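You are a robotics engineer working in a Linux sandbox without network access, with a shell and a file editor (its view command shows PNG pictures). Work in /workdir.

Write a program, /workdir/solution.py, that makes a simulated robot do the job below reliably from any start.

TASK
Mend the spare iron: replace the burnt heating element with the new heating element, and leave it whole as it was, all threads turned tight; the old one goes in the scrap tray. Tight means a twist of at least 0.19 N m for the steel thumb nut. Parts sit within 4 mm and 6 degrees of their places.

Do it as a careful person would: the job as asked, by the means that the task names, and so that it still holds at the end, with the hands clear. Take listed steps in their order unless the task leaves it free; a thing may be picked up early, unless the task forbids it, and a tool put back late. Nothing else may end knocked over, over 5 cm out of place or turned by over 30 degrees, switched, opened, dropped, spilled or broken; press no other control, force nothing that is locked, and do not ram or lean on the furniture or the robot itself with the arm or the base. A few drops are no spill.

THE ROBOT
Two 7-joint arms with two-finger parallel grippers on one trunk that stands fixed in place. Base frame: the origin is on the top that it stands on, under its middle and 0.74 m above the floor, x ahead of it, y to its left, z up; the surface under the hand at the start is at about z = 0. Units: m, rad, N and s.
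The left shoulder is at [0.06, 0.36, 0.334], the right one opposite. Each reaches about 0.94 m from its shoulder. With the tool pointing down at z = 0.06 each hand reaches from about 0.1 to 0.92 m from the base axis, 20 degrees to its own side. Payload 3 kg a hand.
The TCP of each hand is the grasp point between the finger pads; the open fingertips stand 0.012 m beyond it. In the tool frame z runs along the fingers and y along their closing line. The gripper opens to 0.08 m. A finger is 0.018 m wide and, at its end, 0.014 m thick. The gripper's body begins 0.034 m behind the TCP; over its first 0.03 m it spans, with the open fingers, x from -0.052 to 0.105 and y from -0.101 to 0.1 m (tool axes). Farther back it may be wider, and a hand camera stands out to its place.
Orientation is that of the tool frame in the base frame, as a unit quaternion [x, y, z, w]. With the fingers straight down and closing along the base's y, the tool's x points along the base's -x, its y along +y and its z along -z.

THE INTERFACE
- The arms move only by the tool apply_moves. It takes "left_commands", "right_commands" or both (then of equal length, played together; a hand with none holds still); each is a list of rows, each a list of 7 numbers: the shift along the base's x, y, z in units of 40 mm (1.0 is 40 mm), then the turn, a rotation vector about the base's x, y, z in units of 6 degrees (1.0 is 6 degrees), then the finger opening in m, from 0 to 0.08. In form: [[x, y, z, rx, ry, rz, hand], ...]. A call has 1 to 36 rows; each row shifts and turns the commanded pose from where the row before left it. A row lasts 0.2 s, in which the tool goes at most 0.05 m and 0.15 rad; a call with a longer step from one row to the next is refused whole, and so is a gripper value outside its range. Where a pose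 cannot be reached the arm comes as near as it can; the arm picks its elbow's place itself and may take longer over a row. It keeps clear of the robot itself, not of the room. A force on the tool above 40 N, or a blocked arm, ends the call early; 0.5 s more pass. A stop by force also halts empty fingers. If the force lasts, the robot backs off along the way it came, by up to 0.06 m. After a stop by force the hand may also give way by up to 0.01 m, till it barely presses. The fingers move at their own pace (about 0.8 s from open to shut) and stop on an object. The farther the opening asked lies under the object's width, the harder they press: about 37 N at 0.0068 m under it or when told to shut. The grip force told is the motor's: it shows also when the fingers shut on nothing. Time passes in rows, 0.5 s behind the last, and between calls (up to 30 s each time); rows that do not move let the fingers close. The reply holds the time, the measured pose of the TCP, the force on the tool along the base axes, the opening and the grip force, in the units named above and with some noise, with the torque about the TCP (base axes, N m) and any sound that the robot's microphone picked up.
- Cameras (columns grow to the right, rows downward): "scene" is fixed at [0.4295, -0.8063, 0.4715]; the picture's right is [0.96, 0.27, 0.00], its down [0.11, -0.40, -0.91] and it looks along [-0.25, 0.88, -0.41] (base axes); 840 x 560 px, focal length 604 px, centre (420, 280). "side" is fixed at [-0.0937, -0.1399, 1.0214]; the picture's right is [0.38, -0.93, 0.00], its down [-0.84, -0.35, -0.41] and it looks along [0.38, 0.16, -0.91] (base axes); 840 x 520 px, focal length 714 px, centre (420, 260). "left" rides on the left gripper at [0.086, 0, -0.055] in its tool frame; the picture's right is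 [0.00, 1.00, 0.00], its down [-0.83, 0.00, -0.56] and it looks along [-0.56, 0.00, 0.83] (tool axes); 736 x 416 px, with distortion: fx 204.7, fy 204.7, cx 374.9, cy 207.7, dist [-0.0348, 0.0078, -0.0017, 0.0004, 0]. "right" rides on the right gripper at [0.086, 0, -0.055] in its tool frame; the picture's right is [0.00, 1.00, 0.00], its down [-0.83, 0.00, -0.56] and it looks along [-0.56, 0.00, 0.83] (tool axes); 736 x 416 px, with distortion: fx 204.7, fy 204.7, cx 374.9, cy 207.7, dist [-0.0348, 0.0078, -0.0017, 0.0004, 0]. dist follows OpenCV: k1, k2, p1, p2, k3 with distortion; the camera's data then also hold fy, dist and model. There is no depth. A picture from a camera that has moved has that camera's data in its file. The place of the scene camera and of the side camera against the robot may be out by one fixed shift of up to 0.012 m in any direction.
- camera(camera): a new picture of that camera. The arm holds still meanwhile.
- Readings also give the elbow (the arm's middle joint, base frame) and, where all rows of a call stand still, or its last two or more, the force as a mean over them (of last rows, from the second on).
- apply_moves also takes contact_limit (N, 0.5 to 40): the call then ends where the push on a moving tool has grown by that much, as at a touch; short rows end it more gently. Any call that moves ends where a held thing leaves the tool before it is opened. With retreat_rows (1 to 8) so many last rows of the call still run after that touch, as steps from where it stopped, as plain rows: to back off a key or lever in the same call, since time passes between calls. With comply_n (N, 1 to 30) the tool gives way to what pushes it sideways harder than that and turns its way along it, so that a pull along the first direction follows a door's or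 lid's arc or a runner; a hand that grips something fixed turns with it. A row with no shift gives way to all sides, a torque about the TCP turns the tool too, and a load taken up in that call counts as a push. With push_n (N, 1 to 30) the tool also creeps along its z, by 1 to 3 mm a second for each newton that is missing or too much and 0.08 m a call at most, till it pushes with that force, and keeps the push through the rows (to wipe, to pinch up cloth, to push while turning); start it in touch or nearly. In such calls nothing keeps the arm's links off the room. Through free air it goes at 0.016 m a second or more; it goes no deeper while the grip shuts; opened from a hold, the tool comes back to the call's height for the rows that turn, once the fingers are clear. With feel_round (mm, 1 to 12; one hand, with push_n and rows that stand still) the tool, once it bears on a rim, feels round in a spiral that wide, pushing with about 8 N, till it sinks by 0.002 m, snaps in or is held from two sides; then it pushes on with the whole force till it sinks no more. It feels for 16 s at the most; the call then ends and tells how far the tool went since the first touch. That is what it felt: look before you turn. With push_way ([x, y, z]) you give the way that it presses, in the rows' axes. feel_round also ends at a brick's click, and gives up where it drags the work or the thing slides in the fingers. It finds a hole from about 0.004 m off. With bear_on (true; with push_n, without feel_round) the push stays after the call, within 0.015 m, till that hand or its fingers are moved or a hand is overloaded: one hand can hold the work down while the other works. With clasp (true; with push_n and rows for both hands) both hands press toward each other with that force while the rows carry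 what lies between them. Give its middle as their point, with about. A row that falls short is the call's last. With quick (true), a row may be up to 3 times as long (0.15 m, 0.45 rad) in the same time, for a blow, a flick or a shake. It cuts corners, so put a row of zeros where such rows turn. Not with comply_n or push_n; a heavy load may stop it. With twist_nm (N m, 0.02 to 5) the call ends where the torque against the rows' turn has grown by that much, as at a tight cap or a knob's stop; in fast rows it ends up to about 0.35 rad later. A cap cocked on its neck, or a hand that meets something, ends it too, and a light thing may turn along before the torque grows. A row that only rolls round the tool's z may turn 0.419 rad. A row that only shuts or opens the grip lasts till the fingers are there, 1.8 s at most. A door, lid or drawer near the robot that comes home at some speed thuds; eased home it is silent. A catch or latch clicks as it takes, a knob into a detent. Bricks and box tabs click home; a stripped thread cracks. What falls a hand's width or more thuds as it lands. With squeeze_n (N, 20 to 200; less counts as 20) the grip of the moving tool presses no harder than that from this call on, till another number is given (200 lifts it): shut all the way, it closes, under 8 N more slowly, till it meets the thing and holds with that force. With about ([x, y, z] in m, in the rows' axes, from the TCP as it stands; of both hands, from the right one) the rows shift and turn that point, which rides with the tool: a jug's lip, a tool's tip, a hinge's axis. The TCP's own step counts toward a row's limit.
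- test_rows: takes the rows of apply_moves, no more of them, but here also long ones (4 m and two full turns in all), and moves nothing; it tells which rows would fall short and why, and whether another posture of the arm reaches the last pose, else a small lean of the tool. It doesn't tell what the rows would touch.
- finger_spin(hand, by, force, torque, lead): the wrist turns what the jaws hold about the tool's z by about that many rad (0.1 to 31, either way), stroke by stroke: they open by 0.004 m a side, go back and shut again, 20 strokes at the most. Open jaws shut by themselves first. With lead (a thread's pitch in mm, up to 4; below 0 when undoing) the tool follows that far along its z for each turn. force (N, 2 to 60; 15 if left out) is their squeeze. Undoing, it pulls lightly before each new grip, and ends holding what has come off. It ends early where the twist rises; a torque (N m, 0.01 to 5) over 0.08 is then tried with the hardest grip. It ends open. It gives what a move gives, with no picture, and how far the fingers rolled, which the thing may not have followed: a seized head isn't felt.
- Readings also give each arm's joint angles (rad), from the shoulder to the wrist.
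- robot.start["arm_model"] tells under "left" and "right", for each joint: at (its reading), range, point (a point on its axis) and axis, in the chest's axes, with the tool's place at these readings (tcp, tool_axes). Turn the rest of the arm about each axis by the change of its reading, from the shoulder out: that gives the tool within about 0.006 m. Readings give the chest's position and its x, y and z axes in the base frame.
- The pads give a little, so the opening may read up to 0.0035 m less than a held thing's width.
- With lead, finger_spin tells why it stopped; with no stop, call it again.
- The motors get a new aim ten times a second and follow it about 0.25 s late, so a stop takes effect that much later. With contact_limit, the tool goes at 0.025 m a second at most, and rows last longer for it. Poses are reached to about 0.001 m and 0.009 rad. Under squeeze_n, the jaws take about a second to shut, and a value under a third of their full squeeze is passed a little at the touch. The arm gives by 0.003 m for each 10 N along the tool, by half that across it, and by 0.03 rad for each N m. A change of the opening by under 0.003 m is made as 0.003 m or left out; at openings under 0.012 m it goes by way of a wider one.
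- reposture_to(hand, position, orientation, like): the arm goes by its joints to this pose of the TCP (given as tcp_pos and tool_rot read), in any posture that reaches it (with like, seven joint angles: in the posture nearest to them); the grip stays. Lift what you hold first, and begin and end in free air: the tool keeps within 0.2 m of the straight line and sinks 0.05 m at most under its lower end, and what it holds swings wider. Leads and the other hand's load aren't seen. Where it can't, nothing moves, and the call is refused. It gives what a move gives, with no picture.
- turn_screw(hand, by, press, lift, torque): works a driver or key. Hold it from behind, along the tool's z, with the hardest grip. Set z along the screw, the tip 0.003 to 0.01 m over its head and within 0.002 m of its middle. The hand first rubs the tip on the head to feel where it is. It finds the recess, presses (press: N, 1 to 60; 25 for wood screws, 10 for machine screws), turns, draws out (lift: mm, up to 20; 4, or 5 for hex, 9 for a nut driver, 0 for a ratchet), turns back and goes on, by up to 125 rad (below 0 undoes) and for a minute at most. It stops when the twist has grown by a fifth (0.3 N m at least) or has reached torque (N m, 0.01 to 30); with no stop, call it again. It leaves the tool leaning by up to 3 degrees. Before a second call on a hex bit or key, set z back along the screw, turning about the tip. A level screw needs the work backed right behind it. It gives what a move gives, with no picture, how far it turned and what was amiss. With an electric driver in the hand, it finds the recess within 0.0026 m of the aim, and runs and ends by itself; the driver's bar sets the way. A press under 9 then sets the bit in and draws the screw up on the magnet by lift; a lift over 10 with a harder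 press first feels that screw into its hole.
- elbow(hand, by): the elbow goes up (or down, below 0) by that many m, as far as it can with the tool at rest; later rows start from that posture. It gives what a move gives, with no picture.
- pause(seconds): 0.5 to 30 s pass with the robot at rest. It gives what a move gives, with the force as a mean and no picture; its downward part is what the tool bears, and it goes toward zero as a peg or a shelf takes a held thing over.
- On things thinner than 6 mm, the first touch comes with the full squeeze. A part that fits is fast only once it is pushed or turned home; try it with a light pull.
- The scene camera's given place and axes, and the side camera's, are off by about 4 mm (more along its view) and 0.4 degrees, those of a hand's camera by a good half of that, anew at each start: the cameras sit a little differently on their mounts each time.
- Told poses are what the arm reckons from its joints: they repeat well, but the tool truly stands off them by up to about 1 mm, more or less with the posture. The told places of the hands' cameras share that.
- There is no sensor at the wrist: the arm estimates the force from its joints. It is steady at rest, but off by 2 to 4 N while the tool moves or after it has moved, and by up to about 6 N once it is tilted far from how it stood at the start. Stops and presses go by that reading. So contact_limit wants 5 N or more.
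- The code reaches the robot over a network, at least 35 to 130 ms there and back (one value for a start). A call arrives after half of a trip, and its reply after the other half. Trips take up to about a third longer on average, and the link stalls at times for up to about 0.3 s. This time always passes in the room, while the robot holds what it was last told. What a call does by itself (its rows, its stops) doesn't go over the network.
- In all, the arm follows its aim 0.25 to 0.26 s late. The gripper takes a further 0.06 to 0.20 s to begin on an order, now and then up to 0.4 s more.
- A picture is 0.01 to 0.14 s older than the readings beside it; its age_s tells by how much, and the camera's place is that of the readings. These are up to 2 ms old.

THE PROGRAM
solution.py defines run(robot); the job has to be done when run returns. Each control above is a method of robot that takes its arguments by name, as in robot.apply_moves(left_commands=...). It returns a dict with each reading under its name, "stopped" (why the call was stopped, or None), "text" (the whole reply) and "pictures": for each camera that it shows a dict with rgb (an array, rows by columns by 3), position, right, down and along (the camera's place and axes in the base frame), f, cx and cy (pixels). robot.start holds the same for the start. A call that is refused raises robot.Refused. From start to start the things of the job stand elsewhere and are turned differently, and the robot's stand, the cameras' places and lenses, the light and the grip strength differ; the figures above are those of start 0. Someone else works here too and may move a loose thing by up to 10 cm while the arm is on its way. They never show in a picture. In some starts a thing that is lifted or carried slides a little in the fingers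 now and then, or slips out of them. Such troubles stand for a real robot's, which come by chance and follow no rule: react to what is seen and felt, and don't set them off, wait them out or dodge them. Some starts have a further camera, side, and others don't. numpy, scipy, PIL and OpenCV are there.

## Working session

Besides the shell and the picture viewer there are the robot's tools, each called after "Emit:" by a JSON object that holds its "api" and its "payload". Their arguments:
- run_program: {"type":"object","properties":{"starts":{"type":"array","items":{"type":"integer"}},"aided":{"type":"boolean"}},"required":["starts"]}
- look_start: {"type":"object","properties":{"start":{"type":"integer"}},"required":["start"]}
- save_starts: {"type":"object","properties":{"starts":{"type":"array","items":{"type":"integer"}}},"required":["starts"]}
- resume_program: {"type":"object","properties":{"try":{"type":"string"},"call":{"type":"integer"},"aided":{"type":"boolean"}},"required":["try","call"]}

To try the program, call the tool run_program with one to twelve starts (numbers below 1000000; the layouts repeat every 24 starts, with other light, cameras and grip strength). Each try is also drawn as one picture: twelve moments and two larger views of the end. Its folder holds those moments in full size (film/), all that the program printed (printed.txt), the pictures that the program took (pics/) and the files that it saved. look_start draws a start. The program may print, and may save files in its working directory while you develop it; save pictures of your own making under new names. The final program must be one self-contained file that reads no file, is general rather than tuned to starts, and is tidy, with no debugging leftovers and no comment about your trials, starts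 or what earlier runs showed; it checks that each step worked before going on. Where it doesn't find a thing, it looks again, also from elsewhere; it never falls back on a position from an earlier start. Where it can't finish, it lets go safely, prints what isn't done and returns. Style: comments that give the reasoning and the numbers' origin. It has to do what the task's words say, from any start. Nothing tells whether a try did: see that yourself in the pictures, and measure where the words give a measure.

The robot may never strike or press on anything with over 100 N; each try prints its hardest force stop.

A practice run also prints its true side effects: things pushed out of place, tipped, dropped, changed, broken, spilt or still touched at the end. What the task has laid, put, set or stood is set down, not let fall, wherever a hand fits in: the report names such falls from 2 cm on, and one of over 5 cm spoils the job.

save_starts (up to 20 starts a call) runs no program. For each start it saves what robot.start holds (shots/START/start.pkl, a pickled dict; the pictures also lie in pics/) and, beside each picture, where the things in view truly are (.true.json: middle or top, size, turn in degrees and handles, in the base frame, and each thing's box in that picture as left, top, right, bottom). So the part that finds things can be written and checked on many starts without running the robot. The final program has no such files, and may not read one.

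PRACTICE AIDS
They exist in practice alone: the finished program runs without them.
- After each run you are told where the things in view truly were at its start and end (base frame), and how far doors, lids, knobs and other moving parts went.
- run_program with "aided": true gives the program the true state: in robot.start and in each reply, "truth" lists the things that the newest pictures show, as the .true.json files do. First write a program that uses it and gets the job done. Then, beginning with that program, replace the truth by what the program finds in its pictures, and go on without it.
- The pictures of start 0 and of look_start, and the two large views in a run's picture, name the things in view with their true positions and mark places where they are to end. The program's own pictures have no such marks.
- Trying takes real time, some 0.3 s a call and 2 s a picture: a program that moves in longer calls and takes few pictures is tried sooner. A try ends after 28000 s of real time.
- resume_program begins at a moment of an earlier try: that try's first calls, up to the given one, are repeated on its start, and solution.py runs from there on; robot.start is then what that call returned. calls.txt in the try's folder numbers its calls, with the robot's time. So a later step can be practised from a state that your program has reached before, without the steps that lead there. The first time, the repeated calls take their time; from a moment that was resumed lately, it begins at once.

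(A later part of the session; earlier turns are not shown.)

```bash
cd /workdir; cat src/f_bench.py
```

```text
# ---------------------------------------------------------------------------
# The bench: what stands where, and ways for the hand between those things.
# ---------------------------------------------------------------------------

# The workplace round the repair mat, in the base's axes: the bench's ends,
# the wall behind it, and the laundry tub and cloth dish at its right end.
BENCH_X, BENCH_Y = (-0.39, 0.41), (-0.6, 0.6)
ROOM = solid(box((0.41, 0.5), (-0.8, 0.8), (0.0, 0.5)),
             box((0.01, 0.3), (-0.595, -0.395), (0.0, 0.085)),
             box((0.03, 0.28), (-0.58, -0.41), (0.0, 0.145)),
             box((-0.15, 0.02), (-0.62, -0.42), (0.0, 0.06)))
# The feet and shoulders of the robot's arms, and its camera mast, in the base frame.
FEET = solid(*(drum(0.06, y, zs, radius) for y in (-0.36, 0.36)
               for zs, radius in (((0.0, 0.25), 0.088), ((0.25, 0.42), 0.135))),
             box((-0.11, 0.085), (-0.05, 0.05), (0.0, 0.1)), np.vstack([ring(0, 0, 0.1, 0.03), ring(-0.1, 0, 0.55, 0.03)]))


def clearance(thing, obstacles, enough=0.04):
    """How near a thing comes to any of the obstacles, up to enough."""
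    probes, middle = carry(thing.pose, thing.shape.probes), thing.middle
    for other in obstacles:
        if other.distance(middle) < thing.shape.radius + enough:
            enough = min(enough, other.distance(probes).min())
            if other.shape.radius < 0.2:     # a stud can pass between the probes of the hand
                enough = min(enough, thing.distance(carry(other.pose, other.shape.probes)).min())
    return enough


def route(arm, start, goal, obstacles, opening=None, load=None):
    """A path from start to goal: up, across and down, in a bow if need be; or None."""

    def room(pose):
        moving = [arm.hand(pose, opening)] + ([Thing(load.shape, pose @ load.pose)] if load else [])
        return min(clearance(thing, obstacles, 0.015) for thing in moving)

    ends = [arm.chain.posture(pose) for pose in (start, goal)]
    if ends[0] is None or not arm.chain.can_follow([goal], 0.02):
        return None
    # The wrist's joint can't go all the way round, so it sets the way of the roll.
    roll = arm.chain.side * (ends[0][6] - ends[1][6])
    # Straight up and down, the hand is sure to a millimetre. Going across, it
    # cuts corners, so it gets 12 mm wherever there is that much.
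    least, wide = (min(room(start), enough) - 0.001 for enough in (0.003, 0.011))
    a, b = start[:3, 3], goal[:3, 3]
    side = unit(np.cross(UP, b - a))
    bows = (0.0, 0.06, -0.06, 0.12, -0.12) if np.linalg.norm((b - a)[:2]) > 0.1 else (0.0,)
    # Best at the height of the higher end or over it. A hand that is near its
    # joints' limits may have to stay lower, or to rise turning or reaching out.
    low, high = sorted((a[2], b[2]))
    heights = sorted({high, *(max(low, z) for z in (0.1, 0.14, 0.18, 0.22, 0.26))},
                     key=lambda z: (z < high, abs(z - high)))
    turning = between(start, pose_of(a - b) @ goal, roll)
    outsets = [(start, 0.0)]
    if wide > 0.003:
        outward = unit((a - arm.chain.points[1]) * [1, 1, 0])
        outsets += [(turning[len(turning) // 2], roll / 2), (pose_of(0.06 * outward) @ start, 0.0)]
    for (outset, rolled), margin, height in itertools.product(outsets, (0.012, 0.005), heights):
        first, last = at_height(outset, height), at_height(goal, height)
        up, down = ([] if np.allclose(p, q) else between(p, q, r) for p, q, r in ((start, first, rolled), (last, goal, 0)))
        if (min(room(first), room(last)) < margin or any(room(pose) < least for pose in down)
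                or any(room(pose) < (least if outset is start else wide) for pose in up)):
            continue
        straight = between(first, last, roll - rolled, stride=0.025)
        share = np.arange(1, len(straight) + 1) / len(straight)
        for bow in bows:
            across = [pose_of(side * bow * np.sin(np.pi * k)) @ pose for k, pose in zip(share, straight)]
            # A row at rest keeps each corner sharp.
            path = up + up[-1:] + across + across[-1:] * bool(down) + down
            if all(room(pose) >= margin for pose in across) and arm.chain.can_follow([start] + path, 0.02):
                return path
    return None


def allot_parking(arm, parts, obstacles, taken, origin):
    """Gives each part a place on the free left end of the bench, clear of the
    room that is taken by the hand later on. The biggest part chooses first."""
    spots = np.array([(x, y, 0) for x in np.arange(0.0, 0.4, 0.015) for y in np.arange(0.15, 0.6, 0.015)]) + origin
    # With the tool down, the left arm works well this far from its shoulder.
    spots = spots[np.abs(np.linalg.norm(spots[:, :2] - (0.06, 0.36), axis=1) - 0.525) < 0.2]
    spots = spots[[arm.chain.can_follow([shift(x, y, 0.02) @ turn(z=-45) @ DOWN], 0.0) for x, y, _ in spots]]
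    for part in parts:
        best, grip = (-1.0, None), part.grips[0]
        hand = hand_shape(round(1000 * grip.opening))
        for yaw in part.parking_yaws:
            pose = turn(z=yaw) @ part.upright
            points = carry(pose, part.shape.probes[::2]) + spots[:, None]
            room = np.min([other.distance(points).min(axis=1) for other in obstacles + taken], axis=0)
            # The bench's edge gets more room: what falls there is lost.
            room = np.minimum(room, origin[1] + BENCH_Y[1] - points[..., 1].max(axis=1) - 0.02)
            good = np.argsort(-room)[:120]
            points = carry(pose @ grip.pose, hand.probes[::3]) + spots[good, None]
            room = np.minimum(room[good], np.min([other.distance(points).min(axis=1) for other in obstacles], axis=0))
            worth = room.clip(None, 0.028) - 0.02 * np.linalg.norm(spots[good] - origin, axis=1)
            if worth.max() > best[0]:
                best = (worth.max(), pose_of(spots[good[worth.argmax()]]) @ pose, room[worth.argmax()])
        if best[2] < 0.005:
            raise Trouble(f"there is no room to lay the {part.name} aside")
        part.asides = [pose_of(-origin) @ best[1]]
        taken = taken + [Thing(solid(part.shape.probes), best[1]), Thing(hand, best[1] @ grip.pose)]


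class Grip:
    """A tool pose in a part's own frame, and the part's width between the fingers."""

    def __init__(self, pose, width):
        self.pose, self.width, self.opening = pose, width, min(width + 0.018, 0.08)


class Part(Thing):
    """A thing of the job. grips: the best first; makeshifts: grips that only
    serve to lay it better; seat: its pose in the iron; entry: how far over its
    seat it first meets the sole or the studs; ups: the ways in which it can lie,
    as its own directions that then point up; asides: poses in which it can be
    laid aside, in the frame of the bench."""

    def __init__(self, name, shape, slack=FLAT, grips=(), makeshifts=(), seat=np.eye(4), entry=0.0,
                 ups=(UP,), parking_yaws=(0,)):
        super().__init__(shape, None, slack)
        self.name, self.grips, self.makeshifts = name, list(grips), list(makeshifts)
        self.seat, self.entry, self.ups, self.parking_yaws = seat, entry, ups, parking_yaws
        self.upright, self.asides = self.laid(pose_of(-shape.middle), UP), []

    def laid(self, pose, up, z=0.0):
        """The pose next to this one in which it lies at height z, that way up."""
        way = pose[:3, :3] @ up
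        axis = unit(np.cross(way, UP) + 1e-9 * pose[:3, 1])
        pose = nudged(pose, np.r_[0, 0, 0, np.arccos(way[2].clip(-1, 1)) * axis], carry(pose, self.shape.middle))
        return shift(z=z - carry(pose, self.shape.vertices)[:, 2].min()) @ pose


def make_parts():
    # The fingers reach 14 mm beyond the TCP, so each grip takes the top 12 to
    # 24 mm of the part and stays clear of what lies under it.
    grips = [Grip(shift(z=0.1425) @ turn(z=yaw) @ DOWN, 0.0245) for yaw in (0, -90, 90, 180, -45, 45)]
    nuts = [Part(f"{end} nut", NUT, FLAT * [1, 1, 1, 1, 1, 1e-3], grips, seat=shift(y=y), entry=0.015,
                 parking_yaws=range(-135, 46, 45)) for end, y in zip(("rear", "front"), STUDS)]
    grips = [Grip(shift(0, 0.009, 0.114) @ turn(z=yaw) @ DOWN, 0.030) for yaw in (-90, 90)]
    handle = Part("handle", HANDLE, FLAT, grips, entry=0.089, parking_yaws=range(-30, 151, 30))
    # The studs stand higher than the hand's body and camera while it holds the
    # knob. Turned 35 degrees off their line, it lets both pass beside it.
    grips = [Grip(shift(0, 0.009, 0.068) @ turn(z=yaw) @ DOWN, 0.031) for yaw in (-55, -125, 55, 125)]
    cover = Part("cover", COVER, FLAT, grips, entry=0.092, parking_yaws=range(-75, 121, 15))
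    # The block lies only 30 mm behind the rear stud. Taken near one end, with
    # the hand leaning out that way, it lets the stud pass beside the body.
    grips = [Grip(shift(side * 0.02, 0.0876, 0.046) @ turn(y=side * lean) @ turn(z=90 - 90 * side * way) @ DOWN, 0.0146)
             for way in (1, -1) for lean in (22, 32) for side in (1, -1)]
    # Where that hand has no room, the block can be taken across its middle or
    # by its ends, or the tube by one leg; upright, or leaning along the pads.
    holds = [(shift(0, 0.0876, 0.044), 0.0146), (shift(0, 0.0876, 0.044) @ turn(z=90), 0.0684)]
    holds += [(shift(x, y, 0.0335) @ turn(z=90), 0.009) for y in (0.045, 0.012) for x in (-0.032, 0.032)]
    # Leaning, the corners of the fingers dip 2.5 mm lower than their ends did.
    makeshifts = [Grip(shift(z=0.0025 * bool(lean)) @ hold @ turn(z=yaw) @ turn(y=lean) @ DOWN, width)
                  for hold, width in holds for lean in (0, 25, -20, 40) for yaw in (0, 180)]
    # An element may lie aslant, with one end on the spare part board.
    aslant = np.r_[0.05, 0.05, 0.004, np.radians([4, 4, 20])]
    elements = [Part(f"{age} element", ELEMENT, aslant, grips, makeshifts, entry=0.012) for age in ("burnt", "new")]
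    for element in elements:
        # The spare lies to the right of the mat, where both hands reach.
        element.asides = [shift(x, y) @ turn(z=yaw) @ element.upright for yaw in (0, 30, -30, 60, -60, 90, -90)
                          for y in (-0.255, -0.2, -0.3) for x in (0.06, 0.1, 0.02, 0.14)]
    return nuts, handle, cover, *elements
```

```bash
cd /workdir; cat src/g_job.py
```

```text
# ---------------------------------------------------------------------------
# The job.
# ---------------------------------------------------------------------------

# An arm that is not needed waits folded at its own side, the elbow behind it.
RESTING = np.array([-0.5, -0.55, -0.45, 2.8, -0.3, 0.88, 0.0])
# Where an arm takes up its work. On the way between the two the hand rises by
# 0.1 m, so both lie low enough to keep the wrist under the shelf.
READY = {"left": shift(0.3, 0.0, 0.22) @ DOWN, "right": shift(0.33, -0.14, 0.22) @ DOWN}
SURE = 0.35        # the match from which a thing counts as seen; true fits give 0.6 to 0.95
THREAD = 0.006     # a nut takes the thread this far over its seat; the pitch is 1 mm
TIGHT = 0.25       # N m: the task's 0.19, and room for the noise of the wrist's estimate
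# What can slide between the pads, in the tool's axes: along and about x, y and z.
IN_HAND = np.r_[0.004, 0.0005, 0.004, np.radians([1.5, 8, 3])]
# Slack of a thing that may lie on anything, and of one that was seen a moment
# ago: the hand's told place is off by up to 1 mm, more or less with the posture.
LOOSE = np.r_[0.05, 0.05, 0.004, np.radians([5, 5, 20])]
SETTLED = np.r_[0.001, 0.001, 0.0002, np.radians([0.1, 0.1, 0.5])]
LEVELS = (0.0, 0.004, 0.008)     # the bench, the tray's floor, and the mat or the spare part board


def misfit(part, pose):
    """How far any point of a part is from where it would be at a pose."""
    # A nut is round, so only its axis counts.
    points = np.outer((0.122, 0.147), UP) if part.shape is NUT else part.shape.probes
    return np.linalg.norm(carry(part.pose, points) - carry(pose, points), axis=1).max()


class Job:
    def __init__(self, robot):
        self.nuts, self.handle, self.cover, self.burnt, self.new = make_parts()
        self.parts = [*self.nuts, self.handle, self.cover, self.burnt, self.new]
        self.mat, self.sole = Part("mat", MAT), Part("sole", SOLE)
        self.tray, self.leaflet = Part("scrap tray", TRAY), Part("leaflet", LEAFLET)
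        self.bench = Thing(ROOM, None)
        self.start, readings = robot.start, dict(robot.start)
        self.left, self.right = (Arm(robot, side, readings, [self.bench, self.leaflet]) for side in ("left", "right"))
        self.arm = None       # only one arm is over the bench at a time

    def things(self, *apart):
        """All that is known to stand in the way, of the hand or of its sight."""
        # The tray is drawn solid, so it has to be left out for what lies in it.
        apart += (self.tray,) * (self.burnt in apart)
        things = [self.bench, self.mat, self.sole, self.tray, self.leaflet, *self.parts]
        return [Thing(FEET, np.eye(4))] + [t for t in things if t.pose is not None and t not in apart]

    def seated(self):
        return [p for p in self.parts if p.pose is not None and misfit(p, self.sole.pose @ p.seat) < 0.008]

    # -- Moving about --------------------------------------------------------

    def way_to(self, *goals):
        """A path to the first of the goals that the hand can get to, or None."""
        arm = self.arm
        paths = (route(arm, arm.pose, goal, self.things(arm.part), load=arm.load) for goal in goals)
        return next(filter(None, paths), None)

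    def travel(self, *goals):
        """Goes to one of the goals, if need be by way of where the arm takes up its work."""
        arm, ready = self.arm, READY[self.arm.side]
        path = not arm.flipped and self.way_to(*goals)
        if not path:
            arm.follow(self.way_to(ready))
            if arm.flipped:
                arm.reposture(ready, arm.chain.posture(ready))
            path = self.way_to(*goals)
        if not path:
            raise Trouble(f"the {arm.side} hand has no clear way to {goals[0][:3, 3].round(3)}")
        arm.follow(path)

    def rest(self, arm):
        if arm is self.arm:
            self.travel(READY[arm.side])
            self.arm = None
        arm.reposture(arm.chain.place(RESTING)[0], RESTING)

    def wake(self, arm):
        """Sends the other arm to rest and brings this one over the bench."""
        if arm is not self.arm:
            self.rest(self.right if arm is self.left else self.left)
            arm.reposture(READY[arm.side], arm.chain.posture(READY[arm.side]))
            self.arm = arm
        if not arm.calibrated and self.sole.pose is not None:
            self.calibrate()

    # -- Looking -------------------------------------------------------------

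    def outlooks(self, point, heights=(0.24,), yaws=(0, -70, 70, -140, 140)):
        """Pictures of a point from each side that the hand can get to."""
        for yaw in yaws:
            path = self.way_to(*(shift(*point[:2], z) @ turn(z=yaw) @ shift(-back, aside) @ DOWN
                                 for back in (0.0, 0.07, -0.05, 0.14) for z in heights for aside in (0, 0.08, -0.08)))
            if path:
                self.arm.follow(path)
                yield self.arm.view()

    def find(self, thing, span, guesses, earlier=()):
        """Looks for a thing within span of the guesses: from where the hand
        is, then from all round. Gives the picture that shows it."""
        for view in itertools.chain([self.arm.view()], self.outlooks(thing.middle)):
            found = search([*earlier, view], guesses, span, self.things(thing))
            if found.match > SURE + 0.1:
                thing.pose = found.pose
                return view
        raise Trouble(f"the {thing.name} is nowhere to be seen")

    def find_part(self, part, span):
        """Looks for a part that may lie any way up. A second look, from close
        by and from another side, tells its height and whether it lies aslant."""
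        guesses = [Thing(part.shape, part.pose, LOOSE)]
        for up in part.ups:
            guesses += spun(Thing(part.shape, part.laid(part.pose, up, LEVELS[1]), LOOSE))
        views = [self.find(part, span, guesses)]
        yaws = sorted(range(-150, 91, 30), key=lambda yaw: abs(abs(yaw - yaw_of(self.arm.pose @ DOWN)) - 60))
        views += itertools.islice(self.outlooks(part.middle, part.middle[2] + np.array([0.11, 0.15, 0.2]), yaws), 1)
        up = max(part.ups, key=lambda up: part.pose[2, :3] @ up)
        guesses = [Thing(part.shape, part.laid(part.pose, up, z), slack) for slack in (FLAT, LOOSE) for z in LEVELS]
        fits = [search(views, [guess], 0.01, self.things(part), tries=2)
                for guess in guesses + [Thing(part.shape, part.pose, LOOSE)]]
        # More freedom always fits a little better, so it has to be clearly better.
        part.pose = max(fits, key=lambda thing: thing.match + 0.03 * (thing.slack is FLAT)).pose

    def track(self, thing, views, slack=None):
        """Refits a thing to the views. The newest has to bear it out alone."""
        others = self.things(thing)
        check = Thing(thing.shape, thing.pose, thing.slack if slack is None else slack)
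        fit(views[-1:], [check], others)
        if check.seen < 120:     # too little of it shows to tell
            return
        if check.match < SURE or misfit(thing, check.pose) > 0.01:
            raise Astray(thing, "is not where it was")
        thing.pose = check.pose
        if len(views) > 1:
            fit(views, [thing], others, reaches=(3, 2, 2))

    def round_views(self, yaws):
        """Pictures of the iron from several sides, from just over the nuts."""
        views = []
        for yaw in yaws:
            self.travel(*(shift(*self.sole.pose[:2, 3], 0.19) @ shift(*aside) @ turn(z=yaw * self.arm.chain.side) @ DOWN
                          for aside in ((0, 0), (0.02, 0.05), (0.03, 0.09), (-0.04, 0))))
            views.append(self.arm.view())
        return views

    def calibrate(self):
        """Turning the hand over the iron tells the camera's error on its mount
        from the iron's place: the first turns with the hand, the second stays."""
        views = self.round_views((0, -90, -180))
        iron = [self.mat, self.sole] + [p for p in self.seated() if p is not self.burnt]
        on_mat = [inverse(self.mat.pose) @ thing.pose for thing in iron]
        fit(views, [self.mat], self.things(self.mat), reaches=(12, 9, 6, 4, 3), mount=True)
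        for thing, pose in zip(iron, on_mat):
            thing.pose = self.mat.pose @ pose
        fit(views, iron, reaches=(4, 3, 2, 2), mount=True)
        if self.mat.match < 0.5:
            raise Trouble(f"the {self.arm.side} camera's pictures of the mat don't agree")
        self.arm.calibrated = True

    def survey(self):
        first = self.left.view(self.start["pictures"]["left"])
        # Back and down first: that takes the forearms away from the shelf.
        for arm in (self.left, self.right):
            x, y, _ = arm.pose[:3, 3]
            arm.play(between(arm.pose, shift(max(x - 0.08, 0.36), y, 0.29) @ DOWN))
        self.wake(self.left)
        self.travel(shift(z=0.05) @ READY["left"])
        self.mat.pose = shift(0.3, -0.05)
        view = self.find(self.mat, 0.18, spun(self.mat, 90))
        # The mat looks the same both ways round; the cover's outline does not.
        ways = [Thing(COVER, self.mat.pose @ turn(z=yaw), FLAT) for yaw in (0, 180)]
        for way in ways:
            fit([view], [way], [Thing(HANDLE, way.pose)])
        self.mat.pose = self.mat.pose @ turn(z=0 if ways[0].match > ways[1].match else 180)
        for thing in (self.sole, *self.nuts, self.handle, self.cover, self.burnt):
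            thing.pose = self.mat.pose @ thing.seat
        self.bench.pose = pose_of(self.mat.pose[:3, 3])
        self.calibrate()
        self.burnt.pose = self.sole.pose
        self.travel(self.bench.pose @ shift(z=0.26) @ DOWN)
        # The leaflet stands behind the mat, the tray to its left, the spare to its right.
        self.leaflet.pose = self.bench.pose @ shift(x=0.28)
        self.find(self.leaflet, 0.18, spun(self.leaflet, 15), [first])
        self.tray.pose = self.bench.pose @ shift(0.05, 0.3)
        self.find(self.tray, 0.15, spun(self.tray, 90))
        self.travel(*(shift(0.34, self.bench.pose[1, 3] - y, 0.22) @ turn(z=-30) @ DOWN for y in (0.17, 0.14, 0.1)))
        self.new.pose = self.bench.pose @ shift(0.05, -0.26, LEVELS[2]) @ self.new.upright
        self.find_part(self.new, 0.16)

    def recover(self, thing):
        """Backs off and finds a thing that has gone astray."""
        arm = self.arm
        if not arm.part:
            arm.jaws(min(arm.read("gripper_width") + 0.018, 0.08))
        arm.feel(shift(z=np.clip(0.21 - arm.pose[2, 3], 0.0, 0.1)) @ arm.pose, limit=15)
        iron = [self.sole, *self.seated()]
        if thing in iron:
            # The whole iron may have been moved. Its uppermost wide part shows best where to.
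            lead = self.cover if self.cover in iron else self.sole
            before = lead.pose
            self.find(lead, 0.12, spun(lead, 60))
            for other in iron:
                if other is not lead:
                    other.pose = lead.pose @ inverse(before) @ other.pose
        if thing is self.tray:
            self.find(thing, 0.15, spun(thing, 90))
        elif thing is not self.sole:
            self.find_part(thing, 0.15)

    def persist(self, step, *arguments):
        """Does a step, and finds again whatever turns out to have moved."""
        for _ in range(5):
            try:
                return step(*arguments)
            except Astray as astray:
                thing = astray.thing
            self.persist(self.recover, thing)
        raise Trouble(f"the {thing.name} keeps going astray")

    # -- Planning ------------------------------------------------------------

    def above(self, part, pose):
        """The pose, straight up from this one, from which a part can go sideways."""
        on_iron = np.linalg.norm((carry(pose, part.shape.middle) - self.sole.middle)[:2]) < 0.07
        rise = max(STUD_TOP + 0.018 - carry(pose, part.shape.vertices)[:, 2].min(), 0.03) if on_iron else 0.05
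        return shift(z=rise) @ pose

    def workable(self, arm, part, pose, grip, ease):
        """Whether the open hand can go down to a part at a pose. With ease 1
        it needs 7 mm of room and 0.17 rad to the joints' limits; with 0, 2 mm."""
        low, high = pose @ grip.pose, self.above(part, pose) @ grip.pose
        path, room = [high] + between(high, low, stride=0.02), 0.002 + 0.005 * ease
        hands = [arm.hand(step, grip.opening) for step in path[::-1]]
        return (carry(low, hands[0].shape.vertices)[:, 2].min() > 0
                and all(arm.chain.can_follow([step], 0.02 + 0.15 * ease) for step in (low, high))
                and all(clearance(hand, self.things(part), room) >= room for hand in hands))

    def choose(self, arm, part, start, grip, goals, *eases):
        """The first of the goals to which a part in this grip can be carried."""
        load = Thing(part.shape, inverse(grip.pose))
        for ease, (base, seat) in itertools.product(eases, goals):
            pose = base.pose @ seat
            if self.workable(arm, part, pose, grip, ease) and route(
                    arm, start, self.above(part, pose) @ grip.pose, self.things(part), grip.width, load):
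                return base, seat
        return None

    def asides(self, part):
        """The places on the bench where a part can be laid just now."""
        return [(self.bench, seat) for seat in part.asides
                if clearance(Thing(part.shape, self.bench.pose @ seat), self.things(part)) > 0.003]

    def stopovers(self, part, goals):
        """Those of them from which a hand can take it to its goal."""
        base, seat = goals[0]
        able = [(arm, grip) for arm in (self.left, self.right) for grip in part.grips
                if self.workable(arm, part, base.pose @ seat, grip, 0)]
        return [(base, seat) for base, seat in self.asides(part) if misfit(part, base.pose @ seat) > 0.02
                and any(self.workable(arm, part, base.pose @ seat, grip, 0.5) for arm, grip in able)]

    def plan(self, part, goals):
        """An arm and a grip with which a part can be both taken and put."""
        for direct in (True, False):
            places = goals if direct else self.stopovers(part, goals)
            grips = part.grips if direct else part.grips + part.makeshifts
            for grip, ease, arm in itertools.product(grips, (1, 0), (self.left, self.right)):
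                high = self.above(part, part.pose) @ grip.pose
                if (self.workable(arm, part, part.pose, grip, ease)
                        and route(arm, READY[arm.side], high, self.things(), grip.opening)
                        and self.choose(arm, part, high, grip, places, ease)):
                    return arm, grip
        raise Trouble(f"neither hand can take the {part.name} where it lies")

    # -- Taking and putting --------------------------------------------------

    def reach_round(self, part, grip):
        """Brings the open fingers round a part, looking at each stage of the way."""
        arm = self.arm
        arm.jaws(grip.opening)
        self.travel(shift(z=0.05) @ part.pose @ grip.pose)
        arm.prepare(part.pose @ grip.pose)
        views = [arm.view()]
        self.track(part, views)
        arm.move(shift(z=0.03) @ part.pose @ grip.pose)
        if arm.feel(part.pose @ grip.pose) and arm.pose[2, 3] > (part.pose @ grip.pose)[2, 3] + 0.003:
            raise Astray(part, "is in the fingers' way")
        self.track(part, views + [arm.view()])
        if np.linalg.norm(pose_gap(arm.pose, part.pose @ grip.pose)[:2]) > 0.0005:
            arm.play([at_height(part.pose @ grip.pose, arm.pose[2, 3])])

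    def lift(self, part, grip):
        """Shuts the fingers on a part and lifts it clear."""
        arm = self.arm
        arm.part, arm.grip, arm.load = part, grip, Thing(part.shape, inverse(grip.pose))
        arm.jaws(0.0)
        arm.move(self.above(part, part.pose) @ grip.pose, stride=0.012)
        self.weigh()

    def weigh(self):
        """Looks at how the part sits in the fingers; gives the picture."""
        arm = self.arm
        view = arm.view()
        # A part seldom turns between the pads, so a fit that has it turn must be clearly better.
        load, swung = (Thing(arm.load.shape, arm.load.pose, IN_HAND * [1, 1, 1, k, k, 1], np.zeros(3)) for k in (0.05, 1))
        for guess in (load, swung):
            fit([view.from_tool()], [guess])
        load = swung if swung.match > load.match + 0.02 else load
        if load.match < SURE + 0.2:
            # It has slid, along the pads or about the line between them.
            turned = [Thing(load.shape, turn(y=angle) @ arm.load.pose, IN_HAND, np.zeros(3))
                      for angle in sorted(range(-40, 41, 4), key=abs)]
            load = search([view.from_tool()], turned, 0.02, plane=np.eye(3)[::2])
        if load.match < SURE:
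            raise Trouble(f"the {arm.part.name} can't be made out in the fingers")
        arm.load = load
        arm.part.pose = arm.pose @ load.pose
        return view

    def lower(self, base, seat):
        """Lowers the held part, by feel, from over its seat; tells whether it got there."""
        arm, part = self.arm, self.arm.part
        home = base.pose @ seat @ inverse(arm.load.pose)

        def left():
            return arm.pose[2, 3] - home[2, 3]

        if base is not self.sole:
            # An element may come to rest on the spare part board.
            spare = LEVELS[2] * (part.shape is ELEMENT and base is self.bench) + 0.003
            if not arm.feel(shift(z=spare) @ home):
                arm.feel(shift(z=-0.003) @ home, 0.001)
            return left() < spare
        entry = part.entry - seat[2, 3]
        if arm.feel(shift(z=entry + 0.005) @ home):
            return False
        touched = arm.feel(shift(z=entry - 0.006) @ home, 0.0015)
        for _ in range(4):
            if touched:
                if part.shape is ELEMENT:
                    return False
                # It bears on a stud's end, or on the shoulder under its thread: feel round for the bore.
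                arm.play([], rest=4, push_n=10, feel_round=3, push_way=[0, 0, -1])
            # The bores rub on the studs with a few newtons, so the touch has to be firmer.
            touched = left() > 0.001 and arm.feel(at_height(arm.pose, home[2, 3] - 0.001), 0.004, limit=9)
            if left() < 0.002:
                return True
        return False

    def put(self, goals):
        """Carries the held part to one of its goals, and lets go once it rests there."""
        arm, part = self.arm, self.arm.part
        grip = Grip(inverse(arm.load.pose), arm.grip.width)
        choice = arm.grip in part.grips and self.choose(arm, part, arm.pose, grip, goals, 1, 0)
        choice = choice or self.choose(arm, part, arm.pose, grip, self.stopovers(part, goals), 1, 0)
        if not choice:
            raise Trouble(f"the {part.name} can't be set down as it sits in the fingers")
        base, seat = choice
        self.travel(self.above(part, base.pose @ seat) @ grip.pose)
        arm.prepare(base.pose @ seat @ grip.pose)
        view = self.weigh()
        if np.abs(rotvec_of(grip.pose @ arm.load.pose)).max() > 0.05:
            return     # it has turned on the way, so the hand's room has to be judged anew
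        if base is not self.bench:
            self.track(base, [view], SETTLED)
        high = self.above(part, base.pose @ seat) @ inverse(arm.load.pose)
        arm.move(high)
        if not self.lower(base, seat):
            arm.move(at_height(arm.pose, high[2, 3]), stride=0.012)
            self.weigh()
            return
        self.weigh()
        arm.forget()
        arm.jaws(grip.opening)
        arm.move(shift(z=0.04) @ arm.pose)
        if base is not self.bench or part.shape is not ELEMENT:
            part.pose = base.pose @ seat
        self.track(part, [arm.view()])

    def bring(self, part, goals, near):
        """Gets a part to within near of one of its goals: seats on a base."""
        for _ in range(12):
            if self.arm.part:
                self.put(goals)
            elif min(misfit(part, base.pose @ seat) for base, seat in goals) < near:
                return
            else:
                arm, grip = self.plan(part, goals)
                self.wake(arm)
                self.reach_round(part, grip)
                self.lift(part, grip)
        raise Trouble(f"the {part.name} does not go where it belongs")

    # -- The nuts ------------------------------------------------------------

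    def rise(self, nut):
        return nut.pose[2, 3] - self.sole.pose[2, 3]

    def stroke(self, nut, way, torque, look):
        """Turns a nut on (way 1) or off (-1) by one sweep of the wrist; tells
        by how many rad, and why it stopped short."""
        arm = self.arm
        views = [arm.view()] if look else []
        if arm.sweep(1) + arm.sweep(-1) < 1.2:
            arm.set_elbow()
        back = arm.sweep(-way)
        upright = turn(z=yaw_of(arm.pose @ DOWN) + way * np.degrees(back)) @ DOWN
        arm.play(between(arm.pose, pose_of((nut.pose @ nut.grips[0].pose)[:3, 3]) @ upright, -way * back))
        if look:
            # The two ends of the sweep show it from two sides, which gives its height.
            found = Thing(NUT, nut.pose, nut.slack + np.r_[0, 0, 0.003, 0, 0, 0])
            fit(views + [arm.view()], [found], self.things(nut))
            if found.match < SURE:
                raise Astray(nut, "is not between the fingers")
            nut.pose = found.pose
        angle = max(arm.sweep(way), 0.8)
        stopped = arm.call("finger_spin", hand=arm.side, by=way * angle, lead=way, torque=torque)
        if not stopped:
            nut.pose = at_height(nut.pose, np.clip(nut.pose[2, 3] - way * 0.001 * angle / (2 * np.pi), -0.001, THREAD + 0.001))
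        return angle, stopped

    def unscrew(self, nut):
        """Undoes a nut, if it is on its stud, and ends holding it."""
        if nut not in self.seated():
            return
        arm, grip = self.plan(nut, self.asides(nut))
        self.wake(arm)
        self.reach_round(nut, grip)
        idle = 0.0
        for count in range(60):     # its six turns take about twenty strokes
            look = count % 4 == 3
            angle, stopped = self.stroke(nut, -1, 0.6, look)
            # Off its thread, a nut may still hang on the stud and not be felt to be
            # free. Once it is seen at the thread's end, two more turns make sure.
            idle = idle + angle if (look or idle) and self.rise(nut) > THREAD - 0.0004 else 0.0
            if "come off" in stopped or idle > 4 * np.pi:
                nut.pose = arm.pose @ inverse(grip.pose)
                self.lift(nut, grip)
                return
        raise Trouble(f"the {nut.name} does not come off")

    def tighten(self, nut):
        """Runs a nut down its stud; tells whether it has come tight on its seat."""
        if nut not in self.seated():
            return False
        arm, grip = self.plan(nut, [(self.sole, nut.seat @ turn(z=yaw_of(nut.pose)))])
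        self.wake(arm)
        self.reach_round(nut, grip)
        stops = 0
        for count in range(60):
            # One stop could be a chance reading; it has to hold at a second try.
            stopped = self.stroke(nut, 1, TIGHT, stops or count % 4 == 3)[1]
            stops = stops + 1 if "torque asked for" in stopped else 0
            if stops == 2 or (count > 16 and self.rise(nut) > THREAD - 0.001):
                break
        arm.jaws(grip.opening)
        arm.move(shift(z=0.04) @ arm.pose)
        self.track(nut, [arm.view()])
        return stops == 2 and self.rise(nut) < 0.002

    def fasten(self, nut):
        on_thread = [(self.sole, shift(z=THREAD) @ nut.seat @ turn(z=yaw)) for yaw in (0, -90, 90, 180)]
        for _ in range(3):
            self.persist(self.bring, nut, on_thread, 0.003)
            if self.persist(self.tighten, nut):
                return
            # It has not taken the thread, or has jammed on it: off, and on again.
            self.persist(self.unscrew, nut)
        raise Trouble(f"the {nut.name} does not come tight")

    # -- The whole job -------------------------------------------------------

    def look_over(self, *things):
        """Finds exactly where things of the iron are."""
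        self.wake(self.left)
        views = self.round_views((-90, 0))
        for thing in things:
            self.track(thing, views)

    def take_apart(self):
        # The tray leaves an element 25 mm to spare on every side.
        scrap = [(self.tray, turn(z=yaw) @ shift(x, y, LEVELS[1]) @ self.burnt.upright)
                 for yaw in (0, 180) for x in (0, -0.012, 0.012) for y in (0, -0.012, 0.012)]
        aside = [self.cover, self.handle, *self.nuts[::-1]]
        hands = [self.left.hand(pose @ self.burnt.grips[0].pose) for pose in (self.burnt.pose, self.tray.pose @ scrap[0][1])]
        allot_parking(self.left, aside, self.things(*aside), hands, self.bench.pose[:3, 3])
        for part in aside[::-1]:
            if part in self.nuts:
                self.persist(self.unscrew, part)
            self.persist(self.bring, part, self.asides(part), 0.015)
        self.persist(self.bring, self.burnt, scrap, 0.015)

    def put_together(self):
        for part in (self.new, self.cover, self.handle, *self.nuts[::-1]):
            self.persist(self.look_over, self.sole)
            if part in self.nuts:
                self.fasten(part)
            else:
                self.persist(self.bring, part, [(self.sole, part.seat)], 0.004)
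        # Drawing one end of the handle down may have eased the nut at the other.
        if not self.persist(self.tighten, self.nuts[1]):
            raise Trouble(f"the {self.nuts[1].name} is not tight")
        outside = [self.cover, self.handle, *self.nuts]
        self.persist(self.look_over, self.sole, *outside)
        for part in outside:
            if misfit(part, self.sole.pose @ part.seat) > 0.004:
                raise Trouble(f"the {part.name} does not sit in its place")

    def mend(self):
        self.survey()
        self.take_apart()
        self.put_together()
        self.rest(self.arm)

    def let_go(self):
        """Sets down what is held, in its place aside or else on whatever is under it, and backs off."""
        arm = self.arm
        if arm.part:
            with contextlib.suppress(Trouble):
                self.put(self.asides(arm.part))
        if arm.part:
            with contextlib.suppress(Trouble):
                arm.feel(at_height(arm.pose, 0.015))
        arm.forget()
        arm.jaws(min(arm.read("gripper_width") + 0.018, 0.08))
        arm.feel(at_height(arm.pose, max(arm.pose[2, 3], 0.2)))


def run(robot):
    job = Job(robot)
    try:
        job.mend()
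    except Trouble as trouble:
        print(f"The iron is not mended: {trouble}.")
        if job.arm:
            with contextlib.suppress(Trouble):
                job.let_go()
```

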